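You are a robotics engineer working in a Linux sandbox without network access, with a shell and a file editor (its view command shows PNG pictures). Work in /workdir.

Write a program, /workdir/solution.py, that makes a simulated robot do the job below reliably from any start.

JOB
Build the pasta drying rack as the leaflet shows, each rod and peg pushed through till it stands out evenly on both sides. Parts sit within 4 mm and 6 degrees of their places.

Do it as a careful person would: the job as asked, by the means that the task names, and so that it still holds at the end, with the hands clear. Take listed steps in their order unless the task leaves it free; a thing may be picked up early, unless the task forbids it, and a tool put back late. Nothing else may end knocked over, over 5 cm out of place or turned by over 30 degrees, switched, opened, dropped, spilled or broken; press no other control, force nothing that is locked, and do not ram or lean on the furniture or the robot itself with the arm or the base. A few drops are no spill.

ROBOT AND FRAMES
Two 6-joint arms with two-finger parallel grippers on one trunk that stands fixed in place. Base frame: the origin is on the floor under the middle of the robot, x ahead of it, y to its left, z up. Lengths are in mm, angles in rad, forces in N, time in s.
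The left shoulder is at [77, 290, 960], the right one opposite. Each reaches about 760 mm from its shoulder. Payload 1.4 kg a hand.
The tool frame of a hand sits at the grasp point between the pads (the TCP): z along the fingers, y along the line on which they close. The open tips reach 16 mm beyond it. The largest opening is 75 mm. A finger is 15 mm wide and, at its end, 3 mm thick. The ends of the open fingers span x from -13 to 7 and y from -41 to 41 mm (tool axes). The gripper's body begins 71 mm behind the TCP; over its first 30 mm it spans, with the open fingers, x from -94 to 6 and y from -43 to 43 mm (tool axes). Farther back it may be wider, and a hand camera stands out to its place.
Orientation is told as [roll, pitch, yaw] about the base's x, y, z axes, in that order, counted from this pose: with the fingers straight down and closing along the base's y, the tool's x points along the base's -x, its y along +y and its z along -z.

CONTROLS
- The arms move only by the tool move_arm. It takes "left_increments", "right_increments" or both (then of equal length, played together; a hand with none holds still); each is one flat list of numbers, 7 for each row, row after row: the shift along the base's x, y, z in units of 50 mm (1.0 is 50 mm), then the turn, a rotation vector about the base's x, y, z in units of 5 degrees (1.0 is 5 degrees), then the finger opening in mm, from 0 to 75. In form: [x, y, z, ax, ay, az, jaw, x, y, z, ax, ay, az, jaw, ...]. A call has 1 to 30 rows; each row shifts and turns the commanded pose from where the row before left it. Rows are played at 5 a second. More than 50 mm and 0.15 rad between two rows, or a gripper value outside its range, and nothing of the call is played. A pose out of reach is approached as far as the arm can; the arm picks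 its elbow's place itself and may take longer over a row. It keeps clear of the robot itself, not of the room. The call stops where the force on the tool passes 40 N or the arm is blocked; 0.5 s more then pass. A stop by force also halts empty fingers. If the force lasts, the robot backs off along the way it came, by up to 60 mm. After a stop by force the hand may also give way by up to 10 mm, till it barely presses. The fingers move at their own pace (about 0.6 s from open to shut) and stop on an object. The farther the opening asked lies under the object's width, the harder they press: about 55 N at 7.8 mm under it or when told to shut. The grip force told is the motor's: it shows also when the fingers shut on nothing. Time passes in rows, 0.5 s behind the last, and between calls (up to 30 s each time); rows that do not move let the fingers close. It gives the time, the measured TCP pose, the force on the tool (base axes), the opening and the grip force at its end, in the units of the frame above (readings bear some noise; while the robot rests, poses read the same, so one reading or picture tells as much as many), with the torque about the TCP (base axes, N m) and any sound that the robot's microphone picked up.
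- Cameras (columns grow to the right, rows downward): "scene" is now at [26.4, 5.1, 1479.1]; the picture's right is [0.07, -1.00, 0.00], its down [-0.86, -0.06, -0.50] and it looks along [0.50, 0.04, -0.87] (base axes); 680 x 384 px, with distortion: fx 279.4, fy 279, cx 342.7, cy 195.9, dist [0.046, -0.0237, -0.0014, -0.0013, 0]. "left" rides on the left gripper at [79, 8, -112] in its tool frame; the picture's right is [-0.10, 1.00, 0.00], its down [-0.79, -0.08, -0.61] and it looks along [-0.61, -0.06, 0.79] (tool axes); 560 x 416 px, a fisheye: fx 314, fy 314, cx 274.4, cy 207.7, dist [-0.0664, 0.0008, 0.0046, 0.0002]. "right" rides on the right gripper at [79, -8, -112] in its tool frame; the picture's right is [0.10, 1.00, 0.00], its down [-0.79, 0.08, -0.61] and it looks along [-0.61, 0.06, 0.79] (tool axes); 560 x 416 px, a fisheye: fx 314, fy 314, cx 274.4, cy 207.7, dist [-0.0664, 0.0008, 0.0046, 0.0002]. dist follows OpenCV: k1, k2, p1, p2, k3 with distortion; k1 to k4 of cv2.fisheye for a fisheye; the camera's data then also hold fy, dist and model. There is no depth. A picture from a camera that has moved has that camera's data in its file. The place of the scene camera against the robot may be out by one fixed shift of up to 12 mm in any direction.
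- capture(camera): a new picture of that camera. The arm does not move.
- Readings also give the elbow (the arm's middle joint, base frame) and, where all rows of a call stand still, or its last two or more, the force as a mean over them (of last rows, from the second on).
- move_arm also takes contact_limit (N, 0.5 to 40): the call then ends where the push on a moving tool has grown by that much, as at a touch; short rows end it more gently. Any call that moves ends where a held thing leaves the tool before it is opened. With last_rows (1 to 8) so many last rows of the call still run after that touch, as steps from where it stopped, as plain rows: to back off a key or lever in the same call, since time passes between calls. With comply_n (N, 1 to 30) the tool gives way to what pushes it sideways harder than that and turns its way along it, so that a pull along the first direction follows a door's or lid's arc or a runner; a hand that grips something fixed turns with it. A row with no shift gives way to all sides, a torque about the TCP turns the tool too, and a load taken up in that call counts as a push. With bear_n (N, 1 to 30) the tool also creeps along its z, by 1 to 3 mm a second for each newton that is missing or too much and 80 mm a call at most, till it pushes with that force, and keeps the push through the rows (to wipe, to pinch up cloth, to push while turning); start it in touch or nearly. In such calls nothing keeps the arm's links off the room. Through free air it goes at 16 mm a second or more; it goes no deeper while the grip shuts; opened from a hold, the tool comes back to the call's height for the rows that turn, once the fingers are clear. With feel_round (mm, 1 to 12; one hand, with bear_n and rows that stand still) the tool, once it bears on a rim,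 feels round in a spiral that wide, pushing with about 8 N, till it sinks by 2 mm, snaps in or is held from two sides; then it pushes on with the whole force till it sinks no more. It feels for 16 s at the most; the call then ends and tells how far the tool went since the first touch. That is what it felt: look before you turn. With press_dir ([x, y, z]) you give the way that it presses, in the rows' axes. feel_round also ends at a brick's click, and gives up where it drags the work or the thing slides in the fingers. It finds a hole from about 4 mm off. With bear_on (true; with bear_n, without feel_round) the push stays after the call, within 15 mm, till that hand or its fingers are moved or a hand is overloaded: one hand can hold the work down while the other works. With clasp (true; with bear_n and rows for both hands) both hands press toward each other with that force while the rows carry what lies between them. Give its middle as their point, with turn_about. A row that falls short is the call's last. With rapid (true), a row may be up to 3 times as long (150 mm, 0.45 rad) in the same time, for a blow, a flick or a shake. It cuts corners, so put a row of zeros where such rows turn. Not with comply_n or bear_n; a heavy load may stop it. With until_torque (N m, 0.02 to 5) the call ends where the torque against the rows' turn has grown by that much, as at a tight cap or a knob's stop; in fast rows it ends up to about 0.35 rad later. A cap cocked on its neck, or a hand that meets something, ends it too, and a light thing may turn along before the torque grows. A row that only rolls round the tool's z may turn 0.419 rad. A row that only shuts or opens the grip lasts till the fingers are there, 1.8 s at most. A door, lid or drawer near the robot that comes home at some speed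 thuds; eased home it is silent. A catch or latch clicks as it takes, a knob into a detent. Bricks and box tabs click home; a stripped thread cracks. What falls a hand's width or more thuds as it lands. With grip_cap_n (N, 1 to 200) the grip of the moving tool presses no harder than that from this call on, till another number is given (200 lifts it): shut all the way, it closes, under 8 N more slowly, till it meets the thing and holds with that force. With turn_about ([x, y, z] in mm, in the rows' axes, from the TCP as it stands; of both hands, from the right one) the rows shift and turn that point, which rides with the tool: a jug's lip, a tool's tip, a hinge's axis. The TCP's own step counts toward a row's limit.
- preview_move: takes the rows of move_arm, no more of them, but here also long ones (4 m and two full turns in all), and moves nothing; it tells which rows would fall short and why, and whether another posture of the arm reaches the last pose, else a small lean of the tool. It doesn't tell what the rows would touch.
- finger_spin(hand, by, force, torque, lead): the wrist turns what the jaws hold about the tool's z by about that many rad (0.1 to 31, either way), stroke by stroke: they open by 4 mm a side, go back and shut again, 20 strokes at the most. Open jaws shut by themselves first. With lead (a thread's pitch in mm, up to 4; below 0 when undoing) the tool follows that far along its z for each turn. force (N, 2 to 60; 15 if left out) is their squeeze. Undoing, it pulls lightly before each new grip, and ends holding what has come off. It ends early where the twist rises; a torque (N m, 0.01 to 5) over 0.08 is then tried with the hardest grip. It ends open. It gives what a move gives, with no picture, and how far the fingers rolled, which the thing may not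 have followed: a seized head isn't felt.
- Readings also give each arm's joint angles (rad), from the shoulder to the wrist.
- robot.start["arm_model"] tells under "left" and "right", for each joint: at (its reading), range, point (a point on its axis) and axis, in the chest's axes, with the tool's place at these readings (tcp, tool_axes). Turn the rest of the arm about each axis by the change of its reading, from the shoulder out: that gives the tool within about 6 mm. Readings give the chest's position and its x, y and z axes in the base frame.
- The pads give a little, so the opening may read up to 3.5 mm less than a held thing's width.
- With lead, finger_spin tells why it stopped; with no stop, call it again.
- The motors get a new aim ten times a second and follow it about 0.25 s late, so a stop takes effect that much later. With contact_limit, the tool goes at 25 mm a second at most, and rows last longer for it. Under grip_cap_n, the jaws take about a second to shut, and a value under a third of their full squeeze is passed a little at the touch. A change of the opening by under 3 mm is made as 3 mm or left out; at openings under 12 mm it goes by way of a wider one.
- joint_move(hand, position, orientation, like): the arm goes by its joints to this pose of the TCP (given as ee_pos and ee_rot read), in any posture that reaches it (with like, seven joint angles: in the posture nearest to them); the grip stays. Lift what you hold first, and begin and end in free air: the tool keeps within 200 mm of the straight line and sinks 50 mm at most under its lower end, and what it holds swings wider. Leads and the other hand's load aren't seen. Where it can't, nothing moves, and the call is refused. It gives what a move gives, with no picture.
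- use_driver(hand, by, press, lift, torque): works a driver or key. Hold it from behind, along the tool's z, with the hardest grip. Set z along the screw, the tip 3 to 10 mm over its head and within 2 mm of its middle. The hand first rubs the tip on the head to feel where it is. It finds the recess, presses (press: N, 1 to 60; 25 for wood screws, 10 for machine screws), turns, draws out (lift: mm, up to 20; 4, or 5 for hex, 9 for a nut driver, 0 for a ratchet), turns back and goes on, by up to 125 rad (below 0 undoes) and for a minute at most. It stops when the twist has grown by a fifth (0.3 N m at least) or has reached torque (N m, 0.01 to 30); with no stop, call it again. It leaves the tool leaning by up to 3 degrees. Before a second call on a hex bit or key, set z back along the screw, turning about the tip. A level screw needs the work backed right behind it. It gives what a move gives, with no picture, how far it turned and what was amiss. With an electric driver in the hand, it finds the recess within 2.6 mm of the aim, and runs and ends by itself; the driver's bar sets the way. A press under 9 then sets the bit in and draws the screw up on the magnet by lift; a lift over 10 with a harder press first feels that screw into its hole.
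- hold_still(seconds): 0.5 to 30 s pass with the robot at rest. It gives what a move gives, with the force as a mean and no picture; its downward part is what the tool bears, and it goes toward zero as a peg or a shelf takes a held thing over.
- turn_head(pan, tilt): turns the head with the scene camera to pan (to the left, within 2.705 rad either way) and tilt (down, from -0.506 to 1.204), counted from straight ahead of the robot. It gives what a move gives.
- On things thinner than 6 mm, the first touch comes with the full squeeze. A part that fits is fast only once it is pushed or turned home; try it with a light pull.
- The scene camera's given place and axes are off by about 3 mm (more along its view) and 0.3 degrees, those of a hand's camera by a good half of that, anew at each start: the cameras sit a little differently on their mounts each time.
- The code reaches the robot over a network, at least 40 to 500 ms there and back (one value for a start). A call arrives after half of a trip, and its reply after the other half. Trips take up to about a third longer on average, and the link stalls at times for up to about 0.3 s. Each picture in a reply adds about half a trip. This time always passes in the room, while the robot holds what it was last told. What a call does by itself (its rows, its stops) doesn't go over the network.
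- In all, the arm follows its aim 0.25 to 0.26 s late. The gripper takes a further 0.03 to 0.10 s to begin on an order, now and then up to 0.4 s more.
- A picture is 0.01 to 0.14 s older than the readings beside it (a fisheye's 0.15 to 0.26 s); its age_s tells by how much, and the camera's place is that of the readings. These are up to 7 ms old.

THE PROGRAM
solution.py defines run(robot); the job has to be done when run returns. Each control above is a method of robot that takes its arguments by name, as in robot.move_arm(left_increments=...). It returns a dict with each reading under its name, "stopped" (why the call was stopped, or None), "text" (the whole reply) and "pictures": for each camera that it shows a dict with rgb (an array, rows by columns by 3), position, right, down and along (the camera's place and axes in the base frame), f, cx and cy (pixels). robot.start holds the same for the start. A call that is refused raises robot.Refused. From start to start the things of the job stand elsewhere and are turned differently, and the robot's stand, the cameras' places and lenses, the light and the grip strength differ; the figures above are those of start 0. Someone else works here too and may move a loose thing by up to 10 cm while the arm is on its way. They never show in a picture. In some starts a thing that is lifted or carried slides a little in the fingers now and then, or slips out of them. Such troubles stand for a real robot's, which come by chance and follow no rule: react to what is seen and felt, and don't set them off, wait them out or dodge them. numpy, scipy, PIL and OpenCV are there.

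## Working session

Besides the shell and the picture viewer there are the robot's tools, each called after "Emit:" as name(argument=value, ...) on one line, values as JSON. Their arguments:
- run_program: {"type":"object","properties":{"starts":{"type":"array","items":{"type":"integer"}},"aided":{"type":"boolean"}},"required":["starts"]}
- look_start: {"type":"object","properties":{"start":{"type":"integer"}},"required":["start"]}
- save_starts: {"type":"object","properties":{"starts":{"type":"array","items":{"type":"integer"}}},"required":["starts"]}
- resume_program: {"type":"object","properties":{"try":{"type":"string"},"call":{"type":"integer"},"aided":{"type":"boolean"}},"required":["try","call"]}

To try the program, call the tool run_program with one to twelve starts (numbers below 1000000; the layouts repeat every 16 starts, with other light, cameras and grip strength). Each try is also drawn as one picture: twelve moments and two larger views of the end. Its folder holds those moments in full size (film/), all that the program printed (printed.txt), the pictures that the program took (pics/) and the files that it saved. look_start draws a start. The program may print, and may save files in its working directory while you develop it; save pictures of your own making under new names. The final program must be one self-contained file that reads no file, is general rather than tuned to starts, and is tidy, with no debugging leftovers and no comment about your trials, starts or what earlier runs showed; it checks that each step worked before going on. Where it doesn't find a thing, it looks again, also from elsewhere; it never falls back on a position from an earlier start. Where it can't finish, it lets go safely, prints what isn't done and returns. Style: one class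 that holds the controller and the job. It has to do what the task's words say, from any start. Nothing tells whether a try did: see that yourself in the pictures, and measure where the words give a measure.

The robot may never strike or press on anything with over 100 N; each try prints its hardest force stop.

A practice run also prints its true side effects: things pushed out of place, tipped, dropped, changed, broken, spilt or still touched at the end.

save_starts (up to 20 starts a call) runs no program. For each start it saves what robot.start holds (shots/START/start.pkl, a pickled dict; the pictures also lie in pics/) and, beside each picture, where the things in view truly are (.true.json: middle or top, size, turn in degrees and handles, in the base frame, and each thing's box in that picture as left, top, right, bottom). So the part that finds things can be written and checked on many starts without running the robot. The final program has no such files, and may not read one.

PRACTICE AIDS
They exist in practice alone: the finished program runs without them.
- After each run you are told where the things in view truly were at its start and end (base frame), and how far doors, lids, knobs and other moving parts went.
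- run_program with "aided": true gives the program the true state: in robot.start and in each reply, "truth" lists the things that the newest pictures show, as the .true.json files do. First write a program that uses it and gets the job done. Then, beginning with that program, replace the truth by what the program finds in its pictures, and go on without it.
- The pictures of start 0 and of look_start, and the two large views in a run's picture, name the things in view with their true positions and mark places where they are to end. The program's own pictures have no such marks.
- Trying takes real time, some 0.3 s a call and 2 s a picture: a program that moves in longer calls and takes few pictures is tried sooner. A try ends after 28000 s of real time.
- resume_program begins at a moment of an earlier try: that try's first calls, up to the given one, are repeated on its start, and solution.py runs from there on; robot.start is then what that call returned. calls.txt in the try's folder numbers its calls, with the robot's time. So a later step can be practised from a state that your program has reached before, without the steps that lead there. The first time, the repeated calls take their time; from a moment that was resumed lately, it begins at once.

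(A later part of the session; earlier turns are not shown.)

```bash
cd /workdir; cat src/a_geometry.py src/b_head.py
```

```text
"""Builds the pasta drying rack: two uprights, the top beam, two locking pegs, five rods.

The arms' own readings are far coarser than the fits, so one Kalman filter holds the poses of
all parts and the errors of arms and cameras. It is fed with the parts' edges in the pictures
of all three cameras, and every fit is aimed, made and checked through it.
Lengths are in mm, angles in rad unless a name or a comment says degrees.
"""
from collections import namedtuple
from itertools import product
from types import SimpleNamespace

import cv2
import numpy as np
from scipy.ndimage import binary_dilation, binary_erosion, binary_opening, gaussian_filter1d
from scipy.sparse.csgraph import dijkstra
from scipy.spatial import ConvexHull
from scipy.spatial.distance import cdist
from scipy.spatial.transform import Rotation

HANDS = ("left", "right")
OTHER = {"left": "right", "right": "left"}
EX, EY, EZ = np.eye(3)
DEG = np.pi / 180
Match = namedtuple("Match", "share length ends")
Hold = namedtuple("Hold", "rating hand grip twin")

# The kit. All parts have the axes of the finished rack: x along the beam, y along the rods, z up.
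TABLE_Z = 740.0  # first guess, refined by the filter
WORK_AREA = ((130.0, -720.0), (900.0, 720.0))
KIT = {"base": 1, "beam": 1, "upright": 2, "rod": 5, "peg": 2}
NAMES = [kind if count == 1 else f"{kind} {k}" for kind, count in KIT.items() for k in range(count)]
MORTISE_X = 112.0
ROD_PITCH = 38.0
FOOT_Z, SHOULDER_Z, PEG_HOLE_Z, TOP_Z = -102.0, 68.0, 102.6, 122.0  # on an upright
UPRIGHT_Z, BEAM_Z = 113.0, 195.0  # their middles over the base's middle
ROUND = {"rod": (6.0, 130.0), "peg": (5.0, 35.0)}  # radius, half length
# How each part goes in, in its own axes: the way, how far from the rim to home, the longest push, its leading tips.
SEATS = {
    "upright": SimpleNamespace(way=-EZ, deep=20.0, step=20.0, tips=np.array([-TOP_Z * EZ])),
    "beam": SimpleNamespace(way=-EZ, deep=54.0, step=20.0, tips=np.array([(MORTISE_X, 0, -14), (-MORTISE_X, 0, -14)])),
    "peg": SimpleNamespace(way=EY, deep=46.0, step=18.0, tips=np.array([35 * EY])),
    "rod": SimpleNamespace(way=EY, deep=150.0, step=36.0, tips=np.array([130 * EY])),
}
# The leaflet's steps: each part and its place along the base, the far ones first.
STEPS = [("upright", MORTISE_X), ("upright", -MORTISE_X), ("beam", 0), ("peg", MORTISE_X), ("peg", -MORTISE_X)]
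STEPS += [("rod", ROD_PITCH * hole) for hole in (2, 1, 0, -1, -2)]

# The arm. Joints: heading, shoulder, elbow, wrist pitch, wrist side, roll.
JOINT_LOW = np.array([-2.5, -1.536, 0.035, -1.536, -1.536, -2.059])
JOINT_HIGH = np.array([2.5, 2.059, 3.054, 1.536, 1.536, 2.059])
JOINT_LEVER = np.array([550.0, 550, 450, 280, 220, 160])  # about how far the hand goes for each rad
UPPER_ARM, FOREARM, WRIST = 264.0, np.array([245.0, 0, 60]), 74.0
WRIST_TO_TCP = np.array([166.3, 0, -44.0])
TOOL_ON_WRIST = np.array([[0, 0, 1.0], [0, 1, 0], [-1, 0, 0]])
FINGERS_DOWN = np.diag([-1.0, 1, -1])
PINCH = 8 * EZ  # where the pads bear on a part, in the tool's axes


def unit(v):
    v = np.asarray(v, float)
    return v / np.maximum(np.linalg.norm(v, axis=-1, keepdims=True), 1e-12)


def turn(vector):
    """The rotation matrix of a rotation vector."""
    return cv2.Rodrigues(np.asarray(vector, float))[0]


def turn_of(matrix):
    """The rotation vector of a rotation matrix or a pose."""
    return Rotation.from_matrix(matrix[:3, :3]).as_rotvec()


def frame(at=(0, 0, 0), axes=None):
    pose = np.eye(4)
    pose[:3, 3] = at
    if axes is not None:
        pose[:3, :3] = axes
    return pose


def inverse(pose):
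    return frame(-pose[:3, :3].T @ pose[:3, 3], pose[:3, :3].T)


def carry(pose, points):
    return np.asarray(points, float) @ pose[:3, :3].T + pose[:3, 3]


def shifted(pose, by):
    return frame(by) @ pose


def nudge(step):
    """The pose of a small shift and turn, given as six numbers."""
    return frame(step[:3], turn(step[3:]))


def offset(pose):
    return np.r_[pose[:3, 3], turn_of(pose)]


def blend(start, end, share):
    """The pose at a share of the straight way between two poses."""
    rotation = turn(share * turn_of(end[:3, :3] @ start[:3, :3].T)) @ start[:3, :3]
    return frame(start[:3, 3] + share * (end[:3, 3] - start[:3, 3]), rotation)


def adjoint(pose):
    """Maps a small motion in a pose's own axes to the same motion in its parent's."""
    matrix = np.zeros((6, 6))
    matrix[:3, :3] = matrix[3:, 3:] = pose[:3, :3]
    matrix[:3, 3:] = np.cross(pose[:3, 3], pose[:3, :3].T).T
    return matrix


def tool_axes(heading, lean, roll=0.0):
    """Fingers down, leaned toward a heading, and rolled about themselves."""
    return turn(EZ * heading) @ turn(-EY * lean) @ turn(EZ * roll) @ FINGERS_DOWN


def arm_root(hand):
    return np.array([60.0, 300.0 if hand == "left" else -300.0, 960.0])


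def arm_chain(hand, joints):
    """The tool's pose, and a point and the axis of each joint."""
    axes = (EZ, EY, EY, EY, EZ, EX)
    links = (20 * EX, UPPER_ARM * EZ, FOREARM, WRIST * EX, 0 * EX, WRIST_TO_TCP)
    angles = joints - np.array([0, 0, np.pi / 2, 0, 0, 0])
    rotation, point, points, directions = np.eye(3), arm_root(hand), [], []
    for axis, link, angle in zip(axes, links, angles):
        points.append(point)
        directions.append(rotation @ axis)
        rotation = rotation @ turn(axis * angle)
        point = point + rotation @ link
    return frame(point, rotation @ TOOL_ON_WRIST), np.array(points), np.array(directions)


def arm_pose(hand, joints):
    return arm_chain(hand, joints)[0]


def link_centres(hand, joints):
    """Centres of balls that fill the upper arm (six), the forearm, the wrist and the motor on top of it."""
    (_, shoulder, elbow, bend, wrist, _), axes = arm_chain(hand, joints)[1:]
    bulge, shares = elbow + 40 * turn(-np.pi / 2 * axes[2]) @ unit(bend - elbow), np.arange(7.0)[:, None]
    return np.vstack([shoulder + shares[:6] / 5 * (elbow - shoulder), bulge + shares / 6 * (bend - bulge),
                      (bend + wrist) / 2, wrist, wrist + 62 * axes[4]])


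def arm_joints(hand, pose):
    """Joint angles for a pose or a stack of poses, and by how much the arm could reach farther."""
    rotation = pose[..., :3, :3] @ TOOL_ON_WRIST.T
    x, y, z = np.moveaxis(pose[..., :3, 3] - rotation @ WRIST_TO_TCP - arm_root(hand), -1, 0)
    heading = np.arctan2(y, x)
    cos, sin = np.cos(heading)[..., None], np.sin(heading)[..., None]
    ahead, aside = cos * rotation[..., 0, :] + sin * rotation[..., 1, :], cos * rotation[..., 1, :] - sin * rotation[..., 0, :]
    pitch = np.arctan2(-rotation[..., 2, 0], ahead[..., 0])
    out, up = np.hypot(x, y) - 20 - WRIST * np.cos(pitch), z + WRIST * np.sin(pitch)
    a, b, span = UPPER_ARM, np.linalg.norm(FOREARM), np.hypot(out, up)
    shoulder = np.arctan2(out, up) - np.arccos(np.clip((a * a + span * span - b * b) / (2 * a * span), -1, 1))
    elbow = np.arccos(np.clip((span * span - a * a - b * b) / (2 * a * b), -1, 1)) + np.arctan2(FOREARM[2], FOREARM[0])
    bend = (pitch - shoulder - elbow + 1.5 * np.pi) % (2 * np.pi) - np.pi
    side, roll = np.arcsin(np.clip(aside[..., 0], -1, 1)), np.arctan2(-aside[..., 2], aside[..., 1])
    return np.stack([heading, shoulder, elbow, bend, side, roll], -1), a + b - span


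def camera_pose(picture):
    u, _, v = np.linalg.svd(np.array([picture["right"], picture["down"], picture["along"]], float).T)
    return frame(picture["position"], u @ v)


def project(picture, points):
    """Pixels of points given in the camera's axes."""
    x, y, z = np.moveaxis(points, -1, 0)
    k = picture["dist"]
    if picture["model"] == "fisheye":
        radius = np.maximum(np.hypot(x, y), 1e-9)
        angle = np.arctan2(radius, z)
        s = np.minimum(angle * angle, 1.5)
        scale = angle * (1 + s * (k[0] + s * (k[1] + s * (k[2] + s * k[3])))) / radius
        u, v = x * scale, y * scale
    else:
        a, b = x / np.maximum(z, 1), y / np.maximum(z, 1)
        s = np.minimum(a * a + b * b, 2.5)
        scale = 1 + s * (k[0] + s * (k[1] + s * k[4]))
        u = a * scale + 2 * k[2] * a * b + k[3] * (s + 2 * a * a)
        v = b * scale + k[2] * (s + 2 * b * b) + 2 * k[3] * a * b
    return np.stack([picture["f"] * u + picture["cx"], picture["fy"] * v + picture["cy"]], -1)


def in_view(picture, pixels, border=6):
    height, width = picture["rgb"].shape[:2]
    u, v = pixels[..., 0], pixels[..., 1]
    inside = (u > border) & (v > border) & (u < width - 1 - border) & (v < height - 1 - border)
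    if picture["model"] == "fisheye":
        inside &= np.hypot(u - picture["cx"], v - picture["cy"]) < 305 - border
    return inside


def colours_at(image, pixels):
    pixels = pixels.astype(np.float32)
    return cv2.remap(image, pixels[..., 0], pixels[..., 1], cv2.INTER_LINEAR, borderMode=cv2.BORDER_REPLICATE)


def warmth(colours):
    """Above 0.1 on wood, about 0 on the robot, below 0 on the table."""
    return (colours[..., 0] - colours[..., 2]) / (colours[..., 0] + colours[..., 2] + 20)


def wood_in(image):
    """From 0 to 1, where a picture shows wood, with the glints that border on bright wood."""
    wood, pale, white = warmth(image) > 0.065, image.min(-1) > 190, image.min(-1) > 232
    glints = binary_dilation(wood & (image[..., 0] > 225), iterations=3, mask=pale)
    glints = binary_dilation(glints, iterations=60, mask=white & ~binary_opening(white, iterations=8))
    return (wood | binary_dilation(glints, mask=pale)).astype(np.float32)


def solid(points):
    """The planes of the convex hull of points; inside, all give values below 0."""
    return np.unique(ConvexHull(np.array(points, float)).equations.round(6), axis=0)


def corners(low, high):
    return np.array(list(product(*zip(low, high))), float)


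def moved_solid(pose, planes):
    normals = planes[:, :3] @ pose[:3, :3].T
    return np.c_[normals, planes[:, 3] - normals @ pose[:3, 3]]


def hides(planes, eye, points, margin):
    """Whether a solid, grown by a margin, lies between the eye and each point."""
    start = planes[:, :3] @ eye + planes[:, 3] - margin
    rate = (points - eye) @ planes[:, :3].T
    rate[np.abs(rate) < 1e-9] = 1e-9
    share = -start / rate
    enter, leave = np.where(rate < 0, share, 0).max(1), np.where(rate > 0, share, 1).min(1)
    return enter < np.minimum(leave, 1)


def straight_edge(start, end, face, other, kind="box", step=4.0):
    """Samples of an edge, a row each: point, direction, both faces' normals, length, kind."""
    start, end = np.array(start, float), np.array(end, float)
    length = np.linalg.norm(end - start)
    count = max(2, int(round((length - 2) / step)))
    shares = (1 + (np.arange(count) + 0.5) * (length - 2) / count) / length
    code = ("box", "rim", "outline").index(kind)
    return [np.r_[start + s * (end - start), unit(end - start), face, other, length / count, code] for s in shares]


def box_edges(low, high, keep=lambda point: True):
    rows, bounds = [], np.array([low, high], float)
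    for axis, i, j in product(range(3), (0, 1), (0, 1)):
        u, v = (axis + 1) % 3, (axis + 2) % 3
        ends = bounds.copy()
        ends[:, u], ends[:, v] = bounds[i, u], bounds[j, v]
        rows += straight_edge(*ends, np.eye(3)[u] * (2 * i - 1), np.eye(3)[v] * (2 * j - 1))
    return [row for row in rows if keep(row[:3])]


def mortise_edges(half_height):
    rows = []
    for x, side, wall in product((-MORTISE_X, MORTISE_X), (-1, 1), (EX, EY, -EX, -EY)):
        middle, along = np.array([x, 0, side * half_height]) + 11.3 * wall, 11.3 * np.cross(EZ, wall)
        rows += straight_edge(middle - along, middle + along, side * EZ, -wall, "rim", 2.5)
    return rows


def ring_edges(middle, radius, face, other, code):
    """Samples of a circle about y; face and other give the normals as (radial, axial)."""
    rows = []
    for angle in np.arange(16) * np.pi / 8:
        out = np.array([np.cos(angle), 0, np.sin(angle)])
        normals = [unit(n[0] * out + n[1] * EY) for n in (face, other)]
        rows.append(np.r_[middle + radius * out, np.cross(EY, out), *normals, radius * np.pi / 8, code])
    return rows


def make_shape(boxes, edges=(), solids=None):
    """A shape: its edges, its convex solids, and points all over its surface with their normals."""
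    skin = []
    for (low, high), axis, side in product(boxes, range(3), (0, 1)):
        ticks = [np.linspace(a, b, int((b - a) // 9) + 2) for a, b in zip(low, high)]
        ticks[axis] = [(low, high)[side][axis]]
        skin += [np.r_[point, np.eye(3)[axis] * (2 * side - 1)] for point in product(*ticks)]
    skin = np.array(skin)
    return SimpleNamespace(edges=np.array(edges).reshape(-1, 14), skin=skin[:, :3], normals=skin[:, 3:],
                           solids=solids or [solid(corners(*box)) for box in boxes],
                           radius=np.linalg.norm(skin[:, :3], axis=1).max())


def round_shape(radius, half):
    edges = []
    for side in (-1, 1):
        edges += ring_edges(EY * side * (half - 1.5), radius, (1, 0), (1, side), 2)
        edges += ring_edges(EY * side * half, radius - 1.5, (0, side), (1, side), 2)
    prism = [(radius * np.cos(a), y, radius * np.sin(a)) for a in np.arange(12) * np.pi / 6 for y in (-half, half)]
    inner = radius * 0.75
    return make_shape([((-inner, -half, -inner), (inner, half, inner))], edges, [solid(prism)])


def rest_shape(half_x, half_y, rail_y, height):
    """A plate with two rails."""
    rails = [((-half_x, y - 4, -3), (half_x, y + 4, height - 3)) for y in (-rail_y, rail_y)]
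    return make_shape([((-half_x, -half_y, -3), (half_x, half_y, 3))] + rails)


def kit_shapes():
    base, beam = ((-140, -75, -11), (140, 75, 11)), ((-135, -20, -14), (135, 20, 14))
    body, tenons = ((-18, -11, FOOT_Z), (18, 11, SHOULDER_Z)), ((-11, -11, -TOP_Z), (11, 11, TOP_Z))
    beam_edges = box_edges(*beam) + mortise_edges(14)
    upright_edges = box_edges(*body, keep=lambda p: abs(p[0]) > 11.5)
    upright_edges += box_edges(*tenons, keep=lambda p: abs(p[2]) < TOP_Z - 3 and not FOOT_Z - 1 < p[2] < SHOULDER_Z + 1)
    for out, end in product((EX, EY, -EX, -EY), (EZ, -EZ)):
        along, chamfer = np.cross(EZ, out), unit(out + end)
        for reach, z, face in ((9, TOP_Z, end), (11, TOP_Z - 2, out)):
            middle = reach * out + z * end
            upright_edges += straight_edge(middle - reach * along, middle + reach * along, face, chamfer, "outline", 3)
    for side in (-1, 1):
        upright_edges += ring_edges(np.array([0, 11 * side, PEG_HOLE_Z]), 5.3, (0, side), (-1, 0), 1)
        for hole in range(-2, 3):
            beam_edges += ring_edges(np.array([hole * ROD_PITCH, 20 * side, 0]), 6.3, (0, side), (-1, 0), 1)
    return {
        "base": make_shape([base], box_edges(*base) + mortise_edges(11)),
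        "beam": make_shape([beam], beam_edges),
        "upright": make_shape([body, tenons], upright_edges),
        "rod": round_shape(*ROUND["rod"]),
        "peg": round_shape(*ROUND["peg"]),
        "rod rest": rest_shape(95, 82, 78, 22),
        "peg rest": rest_shape(40, 34, 22, 21),
    }


def finger_corners(side):
    outline = [(7, 0, 16), (7, 3, 16), (-8, 0, 16), (-8, 3, 16), (7, 0, -71), (7, 24, -71), (7, 24, -52),
               (-72, 0, -71), (-72, 22, -71)]
    return np.array(outline, float) * (1, side, 1)


def finger_skin(side):
    ends = finger_corners(side)
    return np.vstack([np.linspace(ends[a], ends[b], 10) for a, b in ((0, 4), (1, 6), (2, 7), (3, 8))])


def depth_in(kind, points):
    """How far points lie outside a shape (below 0: inside)."""
    return np.min([(points @ planes[:, :3].T + planes[:, 3]).max(-1) for planes in SHAPES[kind].solids], 0)


def top_view(picture, view, height, cell, low, high):
    """A picture laid out on a level plane: the cells' places, and their colours (0 where it shows nothing)."""
    x, y = np.meshgrid(np.arange(low[0], high[0], cell), np.arange(low[1], high[1], cell), indexing="ij")
    places = np.stack([x, y, np.full_like(x, height)], -1)
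    local = carry(inverse(view), places)
    pixels = project(picture, local)
    shown = in_view(picture, pixels, 1) & (local[..., 2] > 0)
    return places, colours_at(picture["rgb"].astype(np.float32), pixels) * shown[..., None]


def largest_patch(mask):
    count, labels, stats, _ = cv2.connectedComponentsWithStats(mask.astype(np.uint8))
    return labels == 1 + stats[1:, cv2.CC_STAT_AREA].argmax() if count > 1 else mask


def outline_filled(mask):
    filled = np.zeros(mask.shape, np.uint8)
    if mask.any():
        cv2.fillConvexPoly(filled, cv2.convexHull(cv2.findNonZero(mask.astype(np.uint8))), 1)
    return filled > 0


def table_and_leaflet(colours):
    """Which cells of a top view show the table with what lies on it, and which the leaflet."""
    blue = (warmth(colours) < -0.05) & (colours[..., 2] > 55)
    table = outline_filled(binary_opening(blue, iterations=5))
    level = np.median(colours[blue & table, 2]) if table.any() else 255
    leaflet = outline_filled(largest_patch(binary_opening(table & (colours.min(-1) > 1.05 * level), iterations=2)))
    return table & ~leaflet, leaflet


def likeness(kind, lie, colours, table):
    """From 0 to 1, how much each colour of a top view is like that of a part's lit top."""
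    red, green, blue = np.moveaxis(colours, -1, 0)
    wooden = np.clip(warmth(colours) * 8, 0, 1) * table
    if kind == "rod":
        return wooden * np.clip(2 * (green / np.median(green[table]) - 1), 0, 1)
    if kind == "peg" and lie == 0:
        hue = (green - blue) / np.maximum(red - blue, 10)
        return wooden * np.clip(5 * (np.percentile(hue[wooden >= wooden.max()], 70) - hue), 0, 1)
    if kind.startswith("peg"):
        return wooden
    return wooden * np.clip(3.3 * (red / np.percentile(red[wooden >= wooden.max()], 60) - 0.6), 0, 1)


def stencil(kind, axes, cell):
    """Weights that give 1 on the top view of a part and 0 on anything even."""
    ticks = np.arange(-int(SHAPES[kind].radius / cell) - 6, int(SHAPES[kind].radius / cell) + 7) * cell
    points = np.stack(np.meshgrid(ticks, ticks, [0.0], indexing="ij"), -1)[:, :, 0] @ axes
    depth = depth_in(kind, points)
    from_hole = np.min([np.abs(points - middle).max(-1) - radius for middle, axis, radius in HOLES.get(kind, ())
                        if abs(axes[2] @ axis) > 0.5] + [np.full(depth.shape, 99)], 0)
    inside, around = (depth < -0.7) & (from_hole > 1), (depth > 1) & (depth < 9)
    weights = inside / inside.sum() - around / around.sum()
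    if (from_hole < 0).any():
        hole, rim = from_hole < 0, inside & (from_hole < 10)
        weights = 0.75 * weights + 0.25 * (rim / rim.sum() - hole / hole.sum())
    return weights.astype(np.float32)


def grips(kind, by_end=False):
    """Ways to hold a part, but for its symmetries: the tool's pose in its axes, the width gripped, a rating.
    The pads cross the part's long axis at a place, lean along it, and reach past it by a depth."""
    if kind == "upright":
        sides = [(EX, -EY, EZ, 36, (7, 16)), (EY, -EX, EZ, 22, (14, 22))]
        angles, places = range(-60, 61, 15), (-65, -35, -5, 25, 50)
    elif kind == "beam":
        sides = [(EY, -EZ, EX, 40, (9,)), (EZ, EY, EX, 28, (16,))]
        angles, places = range(-60, 61, 10), range(-75, 76, 25)
    elif kind == "rod":
        sides, angles, places = [(EX, -EZ, EY, 12, (9, 5))], range(-45, 46, 15), (-50, -105)
    else:
        sides = [(EX, -EZ, EY, 10, (8, 5))]
        angles, places = (range(-40, 41, 10), (-29, -32)) if by_end else (range(-50, 51, 10), (-3, 1))
    found = []
    for (close, into, along, width, depths), angle, place, flip in product(sides, angles, places, (1, -1)):
        cos, sin = np.cos(angle * DEG), np.sin(angle * DEG)
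        toward = cos * into + sin * along
        for depth in depths:
            uncovered = max(15 - depth / max(abs(sin), 0.01), 0) / cos
            at = (place + np.sign(sin) * uncovered / 2) * along + ((depth - 7.5 * abs(sin)) / cos - 16) * toward
            axes = np.c_[np.cross(flip * close, toward), flip * close, toward]
            rating = depth / (1.5 if kind in ROUND else 4) - abs(place) / (10 if kind == "beam" else 25) - (angle / 30) ** 2
            found.append(SimpleNamespace(pose=frame(at, axes), width=width, rating=rating))
    return found


def swivelled(load, axes):
    """The pose in the tool's axes of a held part, turned between the pads to other axes."""
    return frame(PINCH - axes @ carry(inverse(load), PINCH), axes)


def symmetries(kind):
    rolls = np.arange(0, 360, 10) * DEG if kind in ROUND else [0]
    return np.array([frame(axes=turn(EZ * half) @ turn(EY * roll)) for half in (0, np.pi) for roll in rolls])


def nearest_twin(kind, pose):
    """The symmetry of a part that is nearest to a pose."""
    twin = frame(axes=turn(EZ * (np.pi if pose[1, 1] < 0 else 0)))
    rest = inverse(twin) @ pose
    return twin @ frame(axes=turn(EY * np.arctan2(rest[0, 2], rest[0, 0]) * (kind in ROUND)))


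def parking_pose(hand):
    """Out of the way and out of the head camera's view of the kit."""
    return frame((300, 480 if hand == "left" else -480, 1020), tool_axes(0, 10 * DEG))


SHAPES = kit_shapes()
MORTISES = [(EX * x, EZ, 10) for x in (-MORTISE_X, MORTISE_X)]
HOLES = {"base": MORTISES, "upright": [(EZ * PEG_HOLE_Z, EY, 4.5)],
         "beam": MORTISES + [(EX * ROD_PITCH * k, EY, 5) for k in range(-2, 3)]}
# How each part can lie, the usual way first: its axes, and the heights of its middle and its top over the table.
LIES = {
    "base": [(np.eye(3), 11, 22)],
    "beam": [(np.eye(3), 14, 28), (turn(EX * np.pi / 2), 20, 40)],
    "upright": [(np.c_[EY, EZ, EX], 11, 22), (np.c_[EZ, -EY, EX], 18, 36)],
    "rod": [(np.eye(3), 22, 22), (np.eye(3), 6, 6)],
    "peg": [(np.eye(3), 21, 21), (np.eye(3), 5, 5)],
    "peg rest": [(np.eye(3), 3, 10)],
}
FINGERS = {side: solid(finger_corners(side)) for side in (-1, 1)}
PALM = make_shape((
    ((-94, -44, -92), (7, 44, -63)),  # the plate that the fingers run on
    ((-76, -32, -200), (-12, 32, -92)),  # the motors
    ((-12, -14, -130), (70, 14, -108)),  # the camera's stalk
))
CAMERA_BOX = make_shape([((-16, -16, -28), (16, 16, 2))])  # in the camera's axes
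LINK_RADIUS = 45.0
SHOULDER_ROOM = 105.0  # what an upper arm needs round its root to turn
PLATFORM = make_shape([((150, -420, 860), (190, 420, 900))]).skin[::5]  # the front edge of the robot's stand

# The filter's idea of the arms.
JOINT_OFFSET = np.array([0.01, 0.01, 0.012, 0.06, 0.04, 0.06])
JOINT_PLAY = np.array([0.0005, 0.0007, 0.0007, 0.0015, 0.0015, 0.0015])
TOOL_WANDER = np.array([0.9, 0.9, 0.9, 0.2, 0.2, 0.2])
FRICTION_LAG = np.array([4, 14, 9, 9, 9, 8]) / 1000  # how far a moving joint trails its aim
RUN_UP = np.array([8, 18, 18, 18, 10, 10]) / 1000  # the way after which a joint stops repeatably
PLAY = {"upright": 20, "beam": 20, "rod": 16, "peg": 12}  # how much wider than a part the fingers open
MARGIN = {"upright": 6, "beam": 6, "rod": 6, "peg": 2.5}  # the least room for the fingers at a part's place
SPOT_SCORE = {"base": (0.6,), "beam": (0.68, 0.62), "upright": (0.62, 0.62), "rod": (0.48, 0.48), "peg": (0.45, 0.72)}
FOUND_SHARE = {"base": 0.55, "beam": 0.55, "upright": 0.55, "rod": 0.55, "peg": 0.45}  # of the expected edges
TURN_LEVER = np.array([1, 1, 1, 40.0, 40, 40])  # weighs turns against shifts
PEG_REGRIP = 32.0  # how far short of home a peg that is held at its middle has to be let go
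PEG_SAG = 5 * DEG
FIRM_DEPTH = 9.0  # from this far in, a part stays in its hole by itself
FIRST_SLACK = {"upright": 2.3, "beam": 1.6, "rod": 1.8, "peg": 1.5}  # how near home a part has to be seen
LAST_SLACK = {**FIRST_SLACK, "rod": 2.8, "peg": 2.8}
MOST_TROUBLES = 8  # with one step
LIGHT_GRIP = 8  # N
WIGGLE = 1.3  # frees a part that sticks
SHORT = "a row fell short"


class Trouble(Exception):
    """A step did not work."""


class Lost(Trouble):
    """Parts are not where the filter has them."""

    def __init__(self, names, sign="cannot be seen"):
        super().__init__(f"the {' and the '.join(names)} {sign} in the expected place")
        self.names = names


class RackBuilder:
    """The controller and the job."""

    def __init__(self, robot):
        self.robot, self.reading = robot, robot.start
        self.random = np.random.default_rng(0)
        self.frames, self.arms, self.cov = {}, {}, np.zeros((0, 0))
        self.rests, self.leaflet, self.picture, self.fits = {}, np.zeros((0, 3)), None, {}
        self.slots = [SimpleNamespace(kind=kind, x=x, part=None, twin=np.eye(4), done=False, troubles=0)
                      for kind, x in STEPS]
        self.add_frame("table", None, frame((0, 0, TABLE_Z)), (0, 0, 3, 0, 0, 0))
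        for hand in HANDS:
            self.add_arm(hand)

    def add_arm(self, hand):
        """Takes an arm into the filter. Its readings are least off with the fingers down, ahead of the shoulder."""
        tool, gap = self.read_tool(hand), self.reading[hand + "_finger_gap"]
        usual = frame(arm_root(hand) + (330, 0, -100), FINGERS_DOWN)
        arm = self.arms[hand] = SimpleNamespace(
            span=self.add_states(6), errors=np.zeros(6), joints=arm_joints(hand, usual)[0],
            command=tool, drag=np.zeros(6), gap=gap, jaw=float(np.clip(gap, 0, 75)), squeeze=200, holds=None, width=0,
            trail=[])
        self.cov[arm.span, arm.span] = np.diag(JOINT_OFFSET ** 2)
        self.add_frame(hand + " root", None, np.eye(4), np.zeros(6))
        self.loosen(hand + " root", (30, 30, 30, 0.4, 0.9, 0.4), about=arm_root(hand))
        self.add_frame(hand, hand + " root", np.eye(4), np.zeros(6))
        self.assume(hand, "table", inverse(self.pose("table")) @ usual, (4, 4, 4, None, None, None))
        self.loosen(hand, TOOL_WANDER)
        arm.joints = arm_joints(hand, tool)[0]
        mount = inverse(tool) @ camera_pose(self.reading["pictures"][hand])
        self.add_frame(hand + " camera", hand, mount, (1.5, 1.5, 1.5, 0.2, 0.2, 0.2))

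    def read_tool(self, hand):
        axes = Rotation.from_euler("xyz", self.reading[hand + "_ee_rot"]).as_matrix() @ FINGERS_DOWN
        return frame(self.reading[hand + "_ee_pos"], axes)

    def take_reading(self, reply):
        self.reading = reply
        for hand in HANDS:
            self.follow_arm(hand, arm_joints(hand, self.read_tool(hand))[0])
            self.arms[hand].gap = reply[hand + "_finger_gap"]
```

```bash
cd /workdir; cat src/c_filter.py src/d_search.py
```

```text
    # ---------------------------------------------------------------- the filter

    def add_frame(self, name, parent, pose, spread, kind=None):
        """Takes a frame into the filter, with its pose in its parent and that pose's spread."""
        if name not in self.frames:
            self.frames[name] = SimpleNamespace(span=self.add_states(6))
        entry = self.frames[name]
        entry.parent, entry.pose, entry.kind = parent, pose, kind
        self.cov[entry.span, :] = self.cov[:, entry.span] = 0
        self.loosen(name, spread)

    def add_states(self, count):
        first = len(self.cov)
        self.cov = np.pad(self.cov, (0, count))
        return slice(first, first + count)

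    def loosen(self, name, spread, about=(0, 0, 0)):
        """Allows that a frame has moved: shifts (mm) and turns (degrees) in its own axes."""
        span, lever = self.frames[name].span, adjoint(frame(about))
        self.cov[span, span] += lever @ np.diag((np.array(spread, float) * (1, 1, 1, DEG, DEG, DEG)) ** 2) @ lever.T

    def locate(self, name):
        """A frame's pose in the base frame, and how its small motions follow from the states."""
        entry = self.frames[name]
        pose, slope = self.locate(entry.parent) if entry.parent else (np.eye(4), np.zeros((6, len(self.cov))))
        if name in HANDS:
            arm = self.arms[name]
            tool, points, axes = arm_chain(name, arm.joints + arm.errors)
            slope[:, arm.span] = adjoint(pose) @ np.c_[np.cross(points, axes), axes].T
            pose = pose @ tool
        pose = pose @ entry.pose
        slope[:, entry.span] += adjoint(pose)
        return pose, slope

    def pose(self, name):
        return self.locate(name)[0]

    def relation(self, name, to, at=(0, 0, 0)):
        """The pose of a point of one frame in another, and its slope in that point's axes."""
        (pose, slope), (origin, origin_slope) = self.locate(name), self.locate(to)
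        pose = pose @ frame(at)
        return inverse(origin) @ pose, adjoint(inverse(pose)) @ (slope - origin_slope)

    def doubt(self, name, to, at=(0, 0, 0)):
        slope = self.relation(name, to, at)[1]
        return np.sqrt(np.maximum(np.einsum("ij,jk,ik->i", slope, self.cov, slope), 0))

    def attach(self, name, parent, twin=np.eye(4)):
        """From now on the frame rides on another one. A symmetry (twin) renames its axes."""
        entry, (pose, slope) = self.frames[name], self.relation(name, parent)
        change = np.eye(len(self.cov))
        change[entry.span] = adjoint(inverse(twin)) @ slope
        self.cov, entry.parent, entry.pose = change @ self.cov @ change.T, parent, pose @ twin

    def snapshot(self):
        return {n: f.pose for n, f in self.frames.items()}, {h: a.errors for h, a in self.arms.items()}

    def apply(self, snapshot, step):
        for name, pose in snapshot[0].items():
            self.frames[name].pose = pose @ nudge(step[self.frames[name].span])
        for hand, errors in snapshot[1].items():
            self.arms[hand].errors = errors + step[self.arms[hand].span]

    def assume(self, name, to, pose, spread, at=(0, 0, 0)):
        """Feeds in that a point of a frame has a known pose in another; None leaves an axis free."""
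        known = [i for i, s in enumerate(spread) if s is not None]
        noise = np.array([spread[i] * (1 if i < 3 else DEG) for i in known])
        actual, slope = self.relation(name, to, at)
        miss, slope = offset(inverse(actual) @ pose)[known], slope[known]
        gain = self.cov @ slope.T @ np.linalg.inv(slope @ self.cov @ slope.T + np.diag(noise ** 2))
        self.apply(self.snapshot(), gain @ miss)
        self.cov = self.cov - gain @ slope @ self.cov
        self.cov = (self.cov + self.cov.T) / 2

    def follow_arm(self, hand, joints):
        """Takes in new joint readings; the farther an arm went, the less its old error holds."""
        arm, entry = self.arms[hand], self.frames[hand]
        way, arm.joints = np.abs(joints - arm.joints), joints
        if way.max() < 0.003:
            return
        self.cov[arm.span, arm.span] += np.diag(JOINT_PLAY ** 2 * np.minimum(way / 0.3, 1))
        keep = np.exp(-way.sum() / 0.6)
        entry.pose = nudge(keep * offset(entry.pose))
        self.cov[entry.span, :] *= keep
        self.cov[:, entry.span] *= keep
        self.loosen(hand, np.sqrt(1 - keep ** 2) * TOOL_WANDER + (0.1, 0.1, 0.1, 0.03, 0.03, 0.03), about=(0, 0, -100))

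    # ---------------------------------------------------------------- seeing

    def parts(self):
        return [name for name, entry in self.frames.items() if entry.kind]

    def hand_solids(self, hand, tool, gap):
        """The fingers, the gripper's body and the camera of a hand at a pose."""
        fingers = [moved_solid(tool @ frame(EY * side * gap / 2), FINGERS[side]) for side in (-1, 1)]
        camera = moved_solid(tool @ self.frames[hand + " camera"].pose, CAMERA_BOX.solids[0])
        return fingers + [moved_solid(tool, planes) for planes in PALM.solids] + [camera]

    def screens(self, camera, poses):
        """What can hide an edge from a camera: solids with margins, and the arms' links."""
        solids, links = [], []
        for name, pose in poses.items():
            if self.frames[name].kind:
                solids += [(moved_solid(pose, planes), -0.4) for planes in SHAPES[self.frames[name].kind].solids]
        for hand in HANDS:
            own = self.hand_solids(hand, poses[hand], self.arms[hand].gap)
            if hand == camera:
                solids += [(planes, 1.0) for planes in own[:3]]
            else:
                solids += [(planes, 2.0) for planes in own[:2]] + [(planes, 6.0) for planes in own[2:]]
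                links.append(link_centres(hand, self.arms[hand].joints))
        return solids, np.vstack(links)

    @staticmethod
    def unhidden(screens, eye, points):
        solids, links = screens
        seen = np.ones(len(points), bool)
        for planes, margin in solids:
            seen &= ~hides(planes, eye, points, margin)
        rays, centres = points - eye, links - eye
        share = np.clip(rays @ centres.T / (rays * rays).sum(1)[:, None], 0, 1)
        return seen & (np.linalg.norm(share[..., None] * rays[:, None] - centres, axis=2) > 50).all(1)

    @staticmethod
    def facing_edges(kind, eye):
        """The edge samples of a shape that face an eye: point, direction, way into the part, length, crease."""
        rows = SHAPES[kind].edges
        point, along, face, other, length, code = *np.split(rows[:, :12], 4, 1), rows[:, 12], rows[:, 13]
        view = unit(eye - point)
        a, b = (view * face).sum(1), (view * other).sum(1)
        crease = np.minimum(a, b) > 0.1 * (code == 2)
        shown = np.where(code == 1, a > 0.2, (np.maximum(a, b) > 0.1) & ((code == 0) | ~crease))
        sliver = np.where(code == 0, (np.minimum(a, b) > 0) & (np.minimum(a, b) < 0.07), False)
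        keep = shown & ~sliver
        found = [point[keep], along[keep], -(face + other)[keep], length[keep], (crease & (code == 0))[keep]]
        found[2][(code == 1)[keep]] = -other[keep & (code == 1)]
        if kind in ROUND:
            radius, half = ROUND[kind]
            toward, distance = unit(eye * (1, 0, 1)), max(np.hypot(eye[0], eye[2]), radius * 1.5)
            ticks = np.arange(3 - half, half - 2.9, 4.0)[:, None] * EY
            for side in (-1, 1):
                out = radius / distance * toward + side * np.sqrt(1 - (radius / distance) ** 2) * np.cross(EY, toward)
                count = len(ticks)
                more = [ticks + radius * out, np.tile(EY, (count, 1)), np.tile(-out, (count, 1)),
                        np.full(count, 4.0), np.zeros(count, bool)]
                found = [np.concatenate(pair) for pair in zip(found, more)]
        return found

    def expected_edges(self, camera, picture, names):
        """Where the filter expects edges in a picture, and how they move with the states."""
        located = {name: self.locate(name) for name in self.parts() + list(HANDS)}
        view, view_slope = self.locate(camera + " camera")
        screens, into = self.screens(camera, {n: pose for n, (pose, _) in located.items()}), inverse(view)
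        rows = []
        for index, name in enumerate(names):
            pose = located[name][0]
            point, along, inward, length, crease = self.facing_edges(self.frames[name].kind, carry(inverse(pose), view[:3, 3]))
            rows.append(np.c_[carry(pose, point), along @ pose[:3, :3].T, inward @ pose[:3, :3].T, length, crease,
                              np.full(len(point), index)])
        rows = np.vstack(rows)
        local = carry(into, rows[:, :3])
        rows = rows[in_view(picture, project(picture, local)) & (local[:, 2] > 25)]
        rows = rows[self.unhidden(screens, view[:3, 3], rows[:, :3])]
        points, owner = rows[:, :3], rows[:, 11].astype(int)
        pixels = project(picture, carry(into, points))
        by_point = np.stack([project(picture, carry(into, points + 0.01 * axis)) - pixels for axis in np.eye(3)], -1) / 0.01
        along, inward = (np.einsum("nij,nj->ni", by_point, rows[:, k:k + 3]) for k in (3, 6))
        normal = unit(along[:, ::-1] * (1, -1))
        normal *= np.where((normal * inward).sum(1) > 0, -1, 1)[:, None]
        by_motion = np.concatenate([by_point, np.cross(points[:, None], by_point)], 2)
        slope, end = np.zeros((len(rows), 2, len(self.cov))), np.zeros(len(rows), bool)
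        for index, name in enumerate(names):
            own = owner == index
            slope[own] = by_motion[own] @ (located[name][1] - view_slope)
            if self.frames[name].kind in ROUND:
                end[own] = np.abs((unit(by_point[own] @ located[name][0][:3, 1]) * normal[own]).sum(1)) > 0.6
        return SimpleNamespace(pixels=pixels, normal=normal, slope=slope, owner=owner, crease=rows[:, 10] > 0, end=end,
                               length=np.linalg.norm(along, axis=1) * rows[:, 9])

    @staticmethod
    def find_edges(image, wood, edges, reach):
        """For each expected edge, how far out along its normal a fitting one lies, and how strong it is."""
        ticks = np.arange(-np.ceil(reach.max()) - 3, np.ceil(reach.max()) + 3.1, 0.5)
        line = edges.pixels[:, None] + ticks[None, :, None] * edges.normal[:, None]
        across = edges.normal[:, None, ::-1] * (1, -1)
        profile = sum(colours_at(image, line + k * across) for k in (-1.2, 0, 1.2)) / 3
        strength = 2 * np.linalg.norm(gaussian_filter1d(profile, 1.4, axis=1, order=1), axis=2)
        wooden = sum(colours_at(wood, line + k * across) for k in (-1.2, 0, 1.2)) > 1.4
        middle = strength[:, 4:-4]
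        peak = (middle > strength[:, 3:-5]) & (middle >= strength[:, 5:-3]) & (middle > 2.5) & wooden[:, :-8]
        peak &= wooden[:, 8:] | ~edges.crease[:, None]
        spread = ticks[4:-4] / reach[:, None]
        score = peak * np.sqrt(np.minimum(middle, 30)) * np.exp(-1.2 * spread ** 2) * (np.abs(spread) <= 1)
        rows, best = np.arange(len(score)), score.argmax(1) + 4
        a, b, c = (strength[rows, best + k] for k in (-1, 0, 1))
        return ticks[best] + 0.25 * (a - c) / np.minimum(a - 2 * b + c, -1e-6), b * (score.max(1) > 0)

    @staticmethod
    def edge_distances(image):
        """For eight ways that an edge can face, the distance to the nearest edge of wood facing so."""
        smooth = cv2.GaussianBlur(image, (0, 0), 0.9)
        dx, dy = cv2.Sobel(smooth, cv2.CV_32F, 1, 0), cv2.Sobel(smooth, cv2.CV_32F, 0, 1)
        channel = (dx * dx + dy * dy).argmax(2)[..., None]
        dx, dy = (np.take_along_axis(d, channel, 2)[..., 0] for d in (dx, dy))
        v, u = np.nonzero(cv2.Canny(dx.astype(np.int16), dy.astype(np.int16), 22, 45, L2gradient=True))
        pixels, normal = np.c_[u, v], unit(np.c_[dx[v, u], dy[v, u]])
        pixels, normal = np.vstack([pixels, pixels]), np.vstack([normal, -normal])
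        wooden = colours_at(wood_in(image), (pixels - 2.5 * normal)[:32000, None])[:, 0] > 0.7
        pixels, normal = pixels[:32000][wooden], normal[:32000][wooden]
        maps = np.ones((8, *image.shape[:2]), np.uint8)
        for way in range(8):
            facing = normal @ (np.cos(way * np.pi / 4), np.sin(way * np.pi / 4)) > 0.85
            maps[way, pixels[facing, 1], pixels[facing, 0]] = 0
        return np.array([cv2.distanceTransform(m, cv2.DIST_L2, 3) for m in maps])

    @staticmethod
    def mismatch(distances, pixels, normal, cap):
        """From 0 to 1, how far each edge sample in rows of them lies from a real edge that faces its way."""
        way = np.round(np.arctan2(normal[:, 1], normal[:, 0]) / (np.pi / 4)).astype(int) % 8
        u, v = (np.clip((pixels[:, k::2] + 0.5).astype(np.int32), 0, distances.shape[2 - k] - 1) for k in (0, 1))
        return np.minimum(distances[way, v, u] / cap, 1)

    def search_states(self, distances, edges, start):
        """A sampling search, within the filter's doubt, for states that lay the expected edges on real ones."""
        count, weight = 350, edges.length * (1 + 5 * edges.end)
        chosen = np.searchsorted(np.cumsum(weight), (np.arange(count) + 0.5) * weight.sum() / count)
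        values, vectors = np.linalg.eigh(self.cov)
        root = vectors * np.sqrt(np.maximum(values, 0))
        flow = edges.slope[chosen].reshape(2 * count, -1)
        _, sizes, modes = np.linalg.svd(flow @ root, full_matrices=False)
        sizes = sizes / np.sqrt(count)
        basis = root @ modes[:np.clip((sizes > 0.4).sum(), 2, 14)].T
        origin, flow = edges.pixels[chosen].ravel() - flow @ start, flow @ basis
        draws = self.random.normal(0, 1.2, (2500, basis.shape[1]))
        for cap in np.geomspace(np.clip(sizes[0], 4, 14), 2.5, 8):
            cost = self.mismatch(distances, origin + draws @ flow.T, edges.normal[chosen], cap).mean(1) + 0.004 * (draws ** 2).sum(1)
            best = draws[np.argsort(cost)[:40]]
            parents = best[self.random.integers(0, 40, (3, 700))]
            jitter = self.random.normal(0, 1, parents[0].shape) * np.minimum(0.25 * cap / sizes[:basis.shape[1]], 0.4)
            draws = np.vstack([best, parents[0] + 0.5 * (parents[1] - parents[2]) + jitter])
        return basis @ best[0]

    def search_ends(self, distances, edges, cov):
        """A change of the states that slides rods and pegs till their ends lie on real edges."""
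        change = np.zeros(len(cov))
        for owner in np.unique(edges.owner[edges.end]):
            own = edges.end & (edges.owner == owner)
            slope = np.einsum("ni,nij->nj", edges.normal[own], edges.slope[own])
            doubt = np.sqrt(np.maximum(((slope @ cov) * slope).sum(1), 0.01))
            sigmas = np.linspace(-3.5, 3.5, 2 * int(7 * doubt.max()) + 3)
            changes = change + sigmas[:, None] * (cov @ slope[doubt.argmax()]) / doubt.max()
            pixels = edges.pixels[own].ravel() + changes @ edges.slope[own].reshape(-1, len(cov)).T
            cost = self.mismatch(distances, pixels, edges.normal[own], 2.5).mean(1) + 0.025 * sigmas ** 2
            if cost.min() < 0.7:
                change = changes[cost.argmin()]
        return change

    def fit_picture(self, camera, picture, names, guess=None):
        """Updates the filter with a picture, from a guess at the change of the states or else after a search.
        Gives that change and, for each part, the share of its expected edges that was found,
        their length in pixels, and the length found of a round part's ends less that not found."""
        image, prior, result = picture["rgb"].astype(np.float32), self.snapshot(), dict.fromkeys(names, Match(0, 0, 0))
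        cov, wood, distances = self.cov, wood_in(image), self.edge_distances(image)
        step = np.zeros(len(cov)) if guess is None else guess
        self.apply(prior, step)
        for stage, reach in list(enumerate((None, None, 5.0, 3.5, 2.5, 2.0)))[0 if guess is None else 2:]:
            edges = self.expected_edges(camera, picture, names)
            if len(edges.pixels) < 12:
                self.apply(prior, 0 * step)
                return 0 * step, result
            slope = np.einsum("ni,nij->nj", edges.normal, edges.slope)
            doubt = np.sqrt(np.maximum(((slope @ self.cov) * slope).sum(1), 0))
            if reach is None:
                if max(np.percentile(doubt, 90), (doubt * edges.end).max()) > (7.0 if stage else 2.0):
                    step = self.search_states(distances, edges, step)
                    self.apply(prior, step)
                continue
            if stage == 4:
                change = self.search_ends(distances, edges, cov)
                step, edges.pixels = step + change, edges.pixels + edges.slope @ change
            miss, strength = self.find_edges(image, wood, edges, np.minimum(1.8 + 3 * doubt, reach))
            strength *= ~edges.end | (stage >= 4)
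            weight = np.minimum(edges.length / 6, 1) * (strength > 0) / (0.6 ** 2 + (4 / np.maximum(strength, 1)) ** 2)
            bulge = (edges.owner[:, None] == np.arange(len(names))) * ~edges.crease[:, None] * 0.25
            target, left = miss + slope @ step, miss
            for _ in range(4):
                robust = weight / (1 + (left / (0.22 * reach)) ** 2) ** 1.5
                coupling, own = slope.T @ (robust[:, None] * bulge), 1 + robust @ bulge ** 2
                information = slope.T @ (robust[:, None] * slope) - coupling @ (coupling / own).T
                pull = slope.T @ (robust * target) - coupling @ ((robust * target) @ bulge / own)
                cov = np.linalg.solve(np.eye(len(step)) + self.cov @ information, self.cov)
                step = cov @ pull
                left = target - slope @ step
                left = left - bulge @ ((robust * left) @ bulge / own)
            self.apply(prior, step)
        self.cov = (cov + cov.T) / 2
        good = (strength > 0) & (np.abs(left) < 0.9)
        for index, name in enumerate(names):
            length = edges.length * (edges.owner == index)
            result[name] = Match(length @ good / max(length.sum(), 1), length.sum(), length @ (edges.end * (2 * good - 1)))
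        self.last_fit = (edges, good, miss)
        return step, result

    # ---------------------------------------------------------------- finding

    def blanked(self, camera, picture):
        """A picture with the parts blacked out that are in the rack or in a hand."""
        rgb, into = picture["rgb"].copy(), inverse(self.pose(camera + " camera"))
        for name in self.parts() if "base" in self.parts() else ():
            points = carry(into @ self.pose(name), SHAPES[self.frames[name].kind].skin)
            if self.frames[name].parent != "table" and points[:, 2].min() > 20:
                outline = cv2.convexHull(project(picture, points).round().astype(np.int32))
                cv2.fillConvexPoly(rgb, outline, (0, 0, 0))
                cv2.polylines(rgb, [outline], True, (0, 0, 0), 5)
        return {**picture, "rgb": rgb}

    def spot(self, camera, picture, kind, lie, count, area=WORK_AREA):
        """The best places in a picture for a kind of part that lies on the table, clear of the known parts: score, pose."""
        axes, middle, top = LIES[kind][lie]
        cell, step = {"peg": (1.5, 6), "peg rest": (3.0, 10), "rod": (2.5, 2)}.get(kind, (3.0, 3))
        places, colours = top_view(self.blanked(camera, picture), self.pose(camera + " camera"), TABLE_Z + top, cell, *area)
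        table = table_and_leaflet(colours)[0]
        if not table.any():
            return []
        image, places = likeness(kind, lie, colours, table), places - EZ * (top - middle)
        scores, yaws = np.full(image.shape, -1.0), np.zeros(image.shape)
        for yaw in np.arange(-90, 270 if kind == "upright" else 90, step) * DEG:
            score = cv2.filter2D(image, -1, stencil(kind, turn(EZ * yaw) @ axes, cell), borderType=cv2.BORDER_CONSTANT)
            yaws[score > scores], scores = yaw, np.maximum(score, scores)
        spots, known = [], [(self.frames[name].kind, self.pose(name)) for name in self.parts()]
        while len(spots) < count:
            for other, pose in known:
                scores[depth_in(other, carry(inverse(pose), places)) < (4 if other == "base" and kind in ROUND else 12)] = -1
            best = np.unravel_index(scores.argmax(), scores.shape)
            known = [(kind, frame(places[best], turn(EZ * yaws[best]) @ axes))]
            spots.append((scores[best], known[0][1]))
        return spots

    def register(self, name, camera, pose, slack):
        """Takes a part that a camera spotted into the filter; it lies level, give or take some slack (mm)."""
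        kind, view = name.split()[0], self.pose(camera + " camera")
        upward = np.abs(pose[2, :3]) > 0.7
        spread = np.r_[np.where(upward, slack, 30), np.where(upward, 10, slack / 3)]
        spread[4] *= kind not in ROUND
        self.add_frame(name, "table", shifted(pose, -TABLE_Z * EZ), spread, kind)
        self.assume(name, camera + " camera", inverse(view) @ pose,
                    [None if up else 4 + slack for up in upward] + [(4 if kind == "peg" else 2) if up else None for up in upward])

    def spot_missing(self, camera, picture, point=None, reach=0.0):
        """Looks in a picture, all over or round a point, for the parts whose places are not known, and confirms them.
        Pegs are too small for the head's camera."""
        sought = self.missing()
        for kind in KIT:
            around = reach + (0 if kind == "peg" else 150)
            area = (point[:2] - around, point[:2] + around) if reach else WORK_AREA
            for lie in range(len(LIES[kind])):
                names = [name for name in self.missing() if name.startswith(kind)]
                if not names or (kind == "peg" and camera == "scene"):
                    break
                spots = self.spot(camera, picture, kind, lie, len(names), area)
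                self.note("spots", kind, lie, [round(score, 2) for score, _ in spots])
                for name, (score, pose) in zip(names, spots):
                    if score > SPOT_SCORE[kind][lie]:
                        if kind == "base" and pose[0, 0] < 0:
                            pose = pose @ frame(axes=turn(EZ * np.pi))
                        disturbed = name in self.frames and kind != "base"
                        self.register(name, camera, pose, (8 if kind == "rod" else 1.5) if disturbed else 0.2)
        self.confirm([name for name in sought if name in self.parts()])

    def missing(self):
        return [name for name in NAMES if name not in self.parts()]

    def forget(self, name):
        """Strikes a part off the known ones, and its place in the rack off the filled ones."""
        self.frames[name].kind = None
        for slot in self.slots:
            if slot.part == name:
                slot.part, slot.done = None, False
        for rider in self.parts() if name != "base" else ():
            if self.frames[rider].parent == name:
                self.attach(rider, "base")

    def overlook(self, point, height):
        """Brings a free hand's camera high over a point of the table. Gives the hand, or None."""
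        for hand in sorted(HANDS, key=lambda side: np.linalg.norm(arm_root(side) - point)):
            heading = np.arctan2(*(point - arm_root(hand))[1::-1])
            body, obstacles = self.body(hand, 75), self.obstacles()
            for lean, aside in product(np.arange(5, 56, 10) * DEG, (0, 0.5, -0.5)):
                pose = frame(point, tool_axes(heading + aside, lean)) @ frame((-15, 0, -height))
                joints, room = self.joints_for(hand, pose)
                if not self.arms[hand].holds and room > 15 and self.clearance(hand, joints, body, obstacles) > 35:
                    self.park(OTHER[hand])
                    self.travel(hand, pose)
                    self.set_jaw(hand, 75)
                    return hand
        return None

    def note_leaflet(self, picture):
        """Puts a screen of obstacle points where the leaflet stands, with some to spare on both sides."""
        places, colours = top_view(picture, self.pose("scene camera"), TABLE_Z, 3.0, *WORK_AREA)
        sheet = table_and_leaflet(colours)[1]
        columns = np.nonzero(sheet.any(0))[0]
        if len(columns) > 40:
            columns = columns[len(columns) // 4:-len(columns) // 4]
            foot = places[sheet[:, columns].argmax(0), columns]
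            line = np.polyfit(foot[:, 1], foot[:, 0], 1)
            y, z = np.meshgrid(foot[:, 1].mean() + np.arange(-300, 301, 15), np.arange(0, 281, 15))
            self.leaflet = np.stack([np.polyval(line, y) + 0.15 * z, y, TABLE_Z + z], -1).reshape(-1, 3)

    def survey(self):
        """Finds the parts whose places are not known: with the head's camera, then with the hands' from above."""
        self.park(*HANDS)
        picture = self.robot.capture(camera="scene")["pictures"]["scene"]
        if not len(self.leaflet):
            self.note_leaflet(picture)
        self.spot_missing("scene", picture)
        hints = []
        for kind in {name.split()[0] for name in self.missing()}:
            hints += [(score + 0.2, pose) for score, pose in self.spot("scene", picture, "peg rest" if kind == "peg" else kind, 0, 2)]
            hints += self.spot("scene", picture, kind, -1, 3)
        self.note("hints", [(round(score, 2), pose[:2, 3].round()) for score, pose in hints])
        stops = [(pose[:3, 3], 130) for score, pose in sorted(hints, key=lambda hint: -hint[0]) if score > 0.45]
        stops += [(np.array([x, y, TABLE_Z]), 220) for x, y in product((350, 580), (-450, -220, 10, 240, 470))]
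        for point, height in stops:
            hand = self.missing() and self.overlook(point, height)
            if hand:
                self.see(hand)
                self.spot_missing(hand, self.picture, point, 0.7 * height)

    def confirm(self, names):
        """Checks spotted parts from above with the hands' cameras, and forgets those that are not there."""
        while names:
            point = self.pose(names[0])[:3, 3]
            hand = self.overlook(point, 130 if names[0].startswith("peg") else 170)
            near = [name for name in names if hand and np.linalg.norm(self.pose(name)[:3, 3] - point) < 170]
            lost = self.see(hand, near) if hand else []
            clear = [name for name in near if self.fits[name].length > 1.5 * SHAPES[self.frames[name].kind].radius]
            for name in lost:
                self.forget(name)
            names = [name for name in names[1:] if name not in lost + clear]
```

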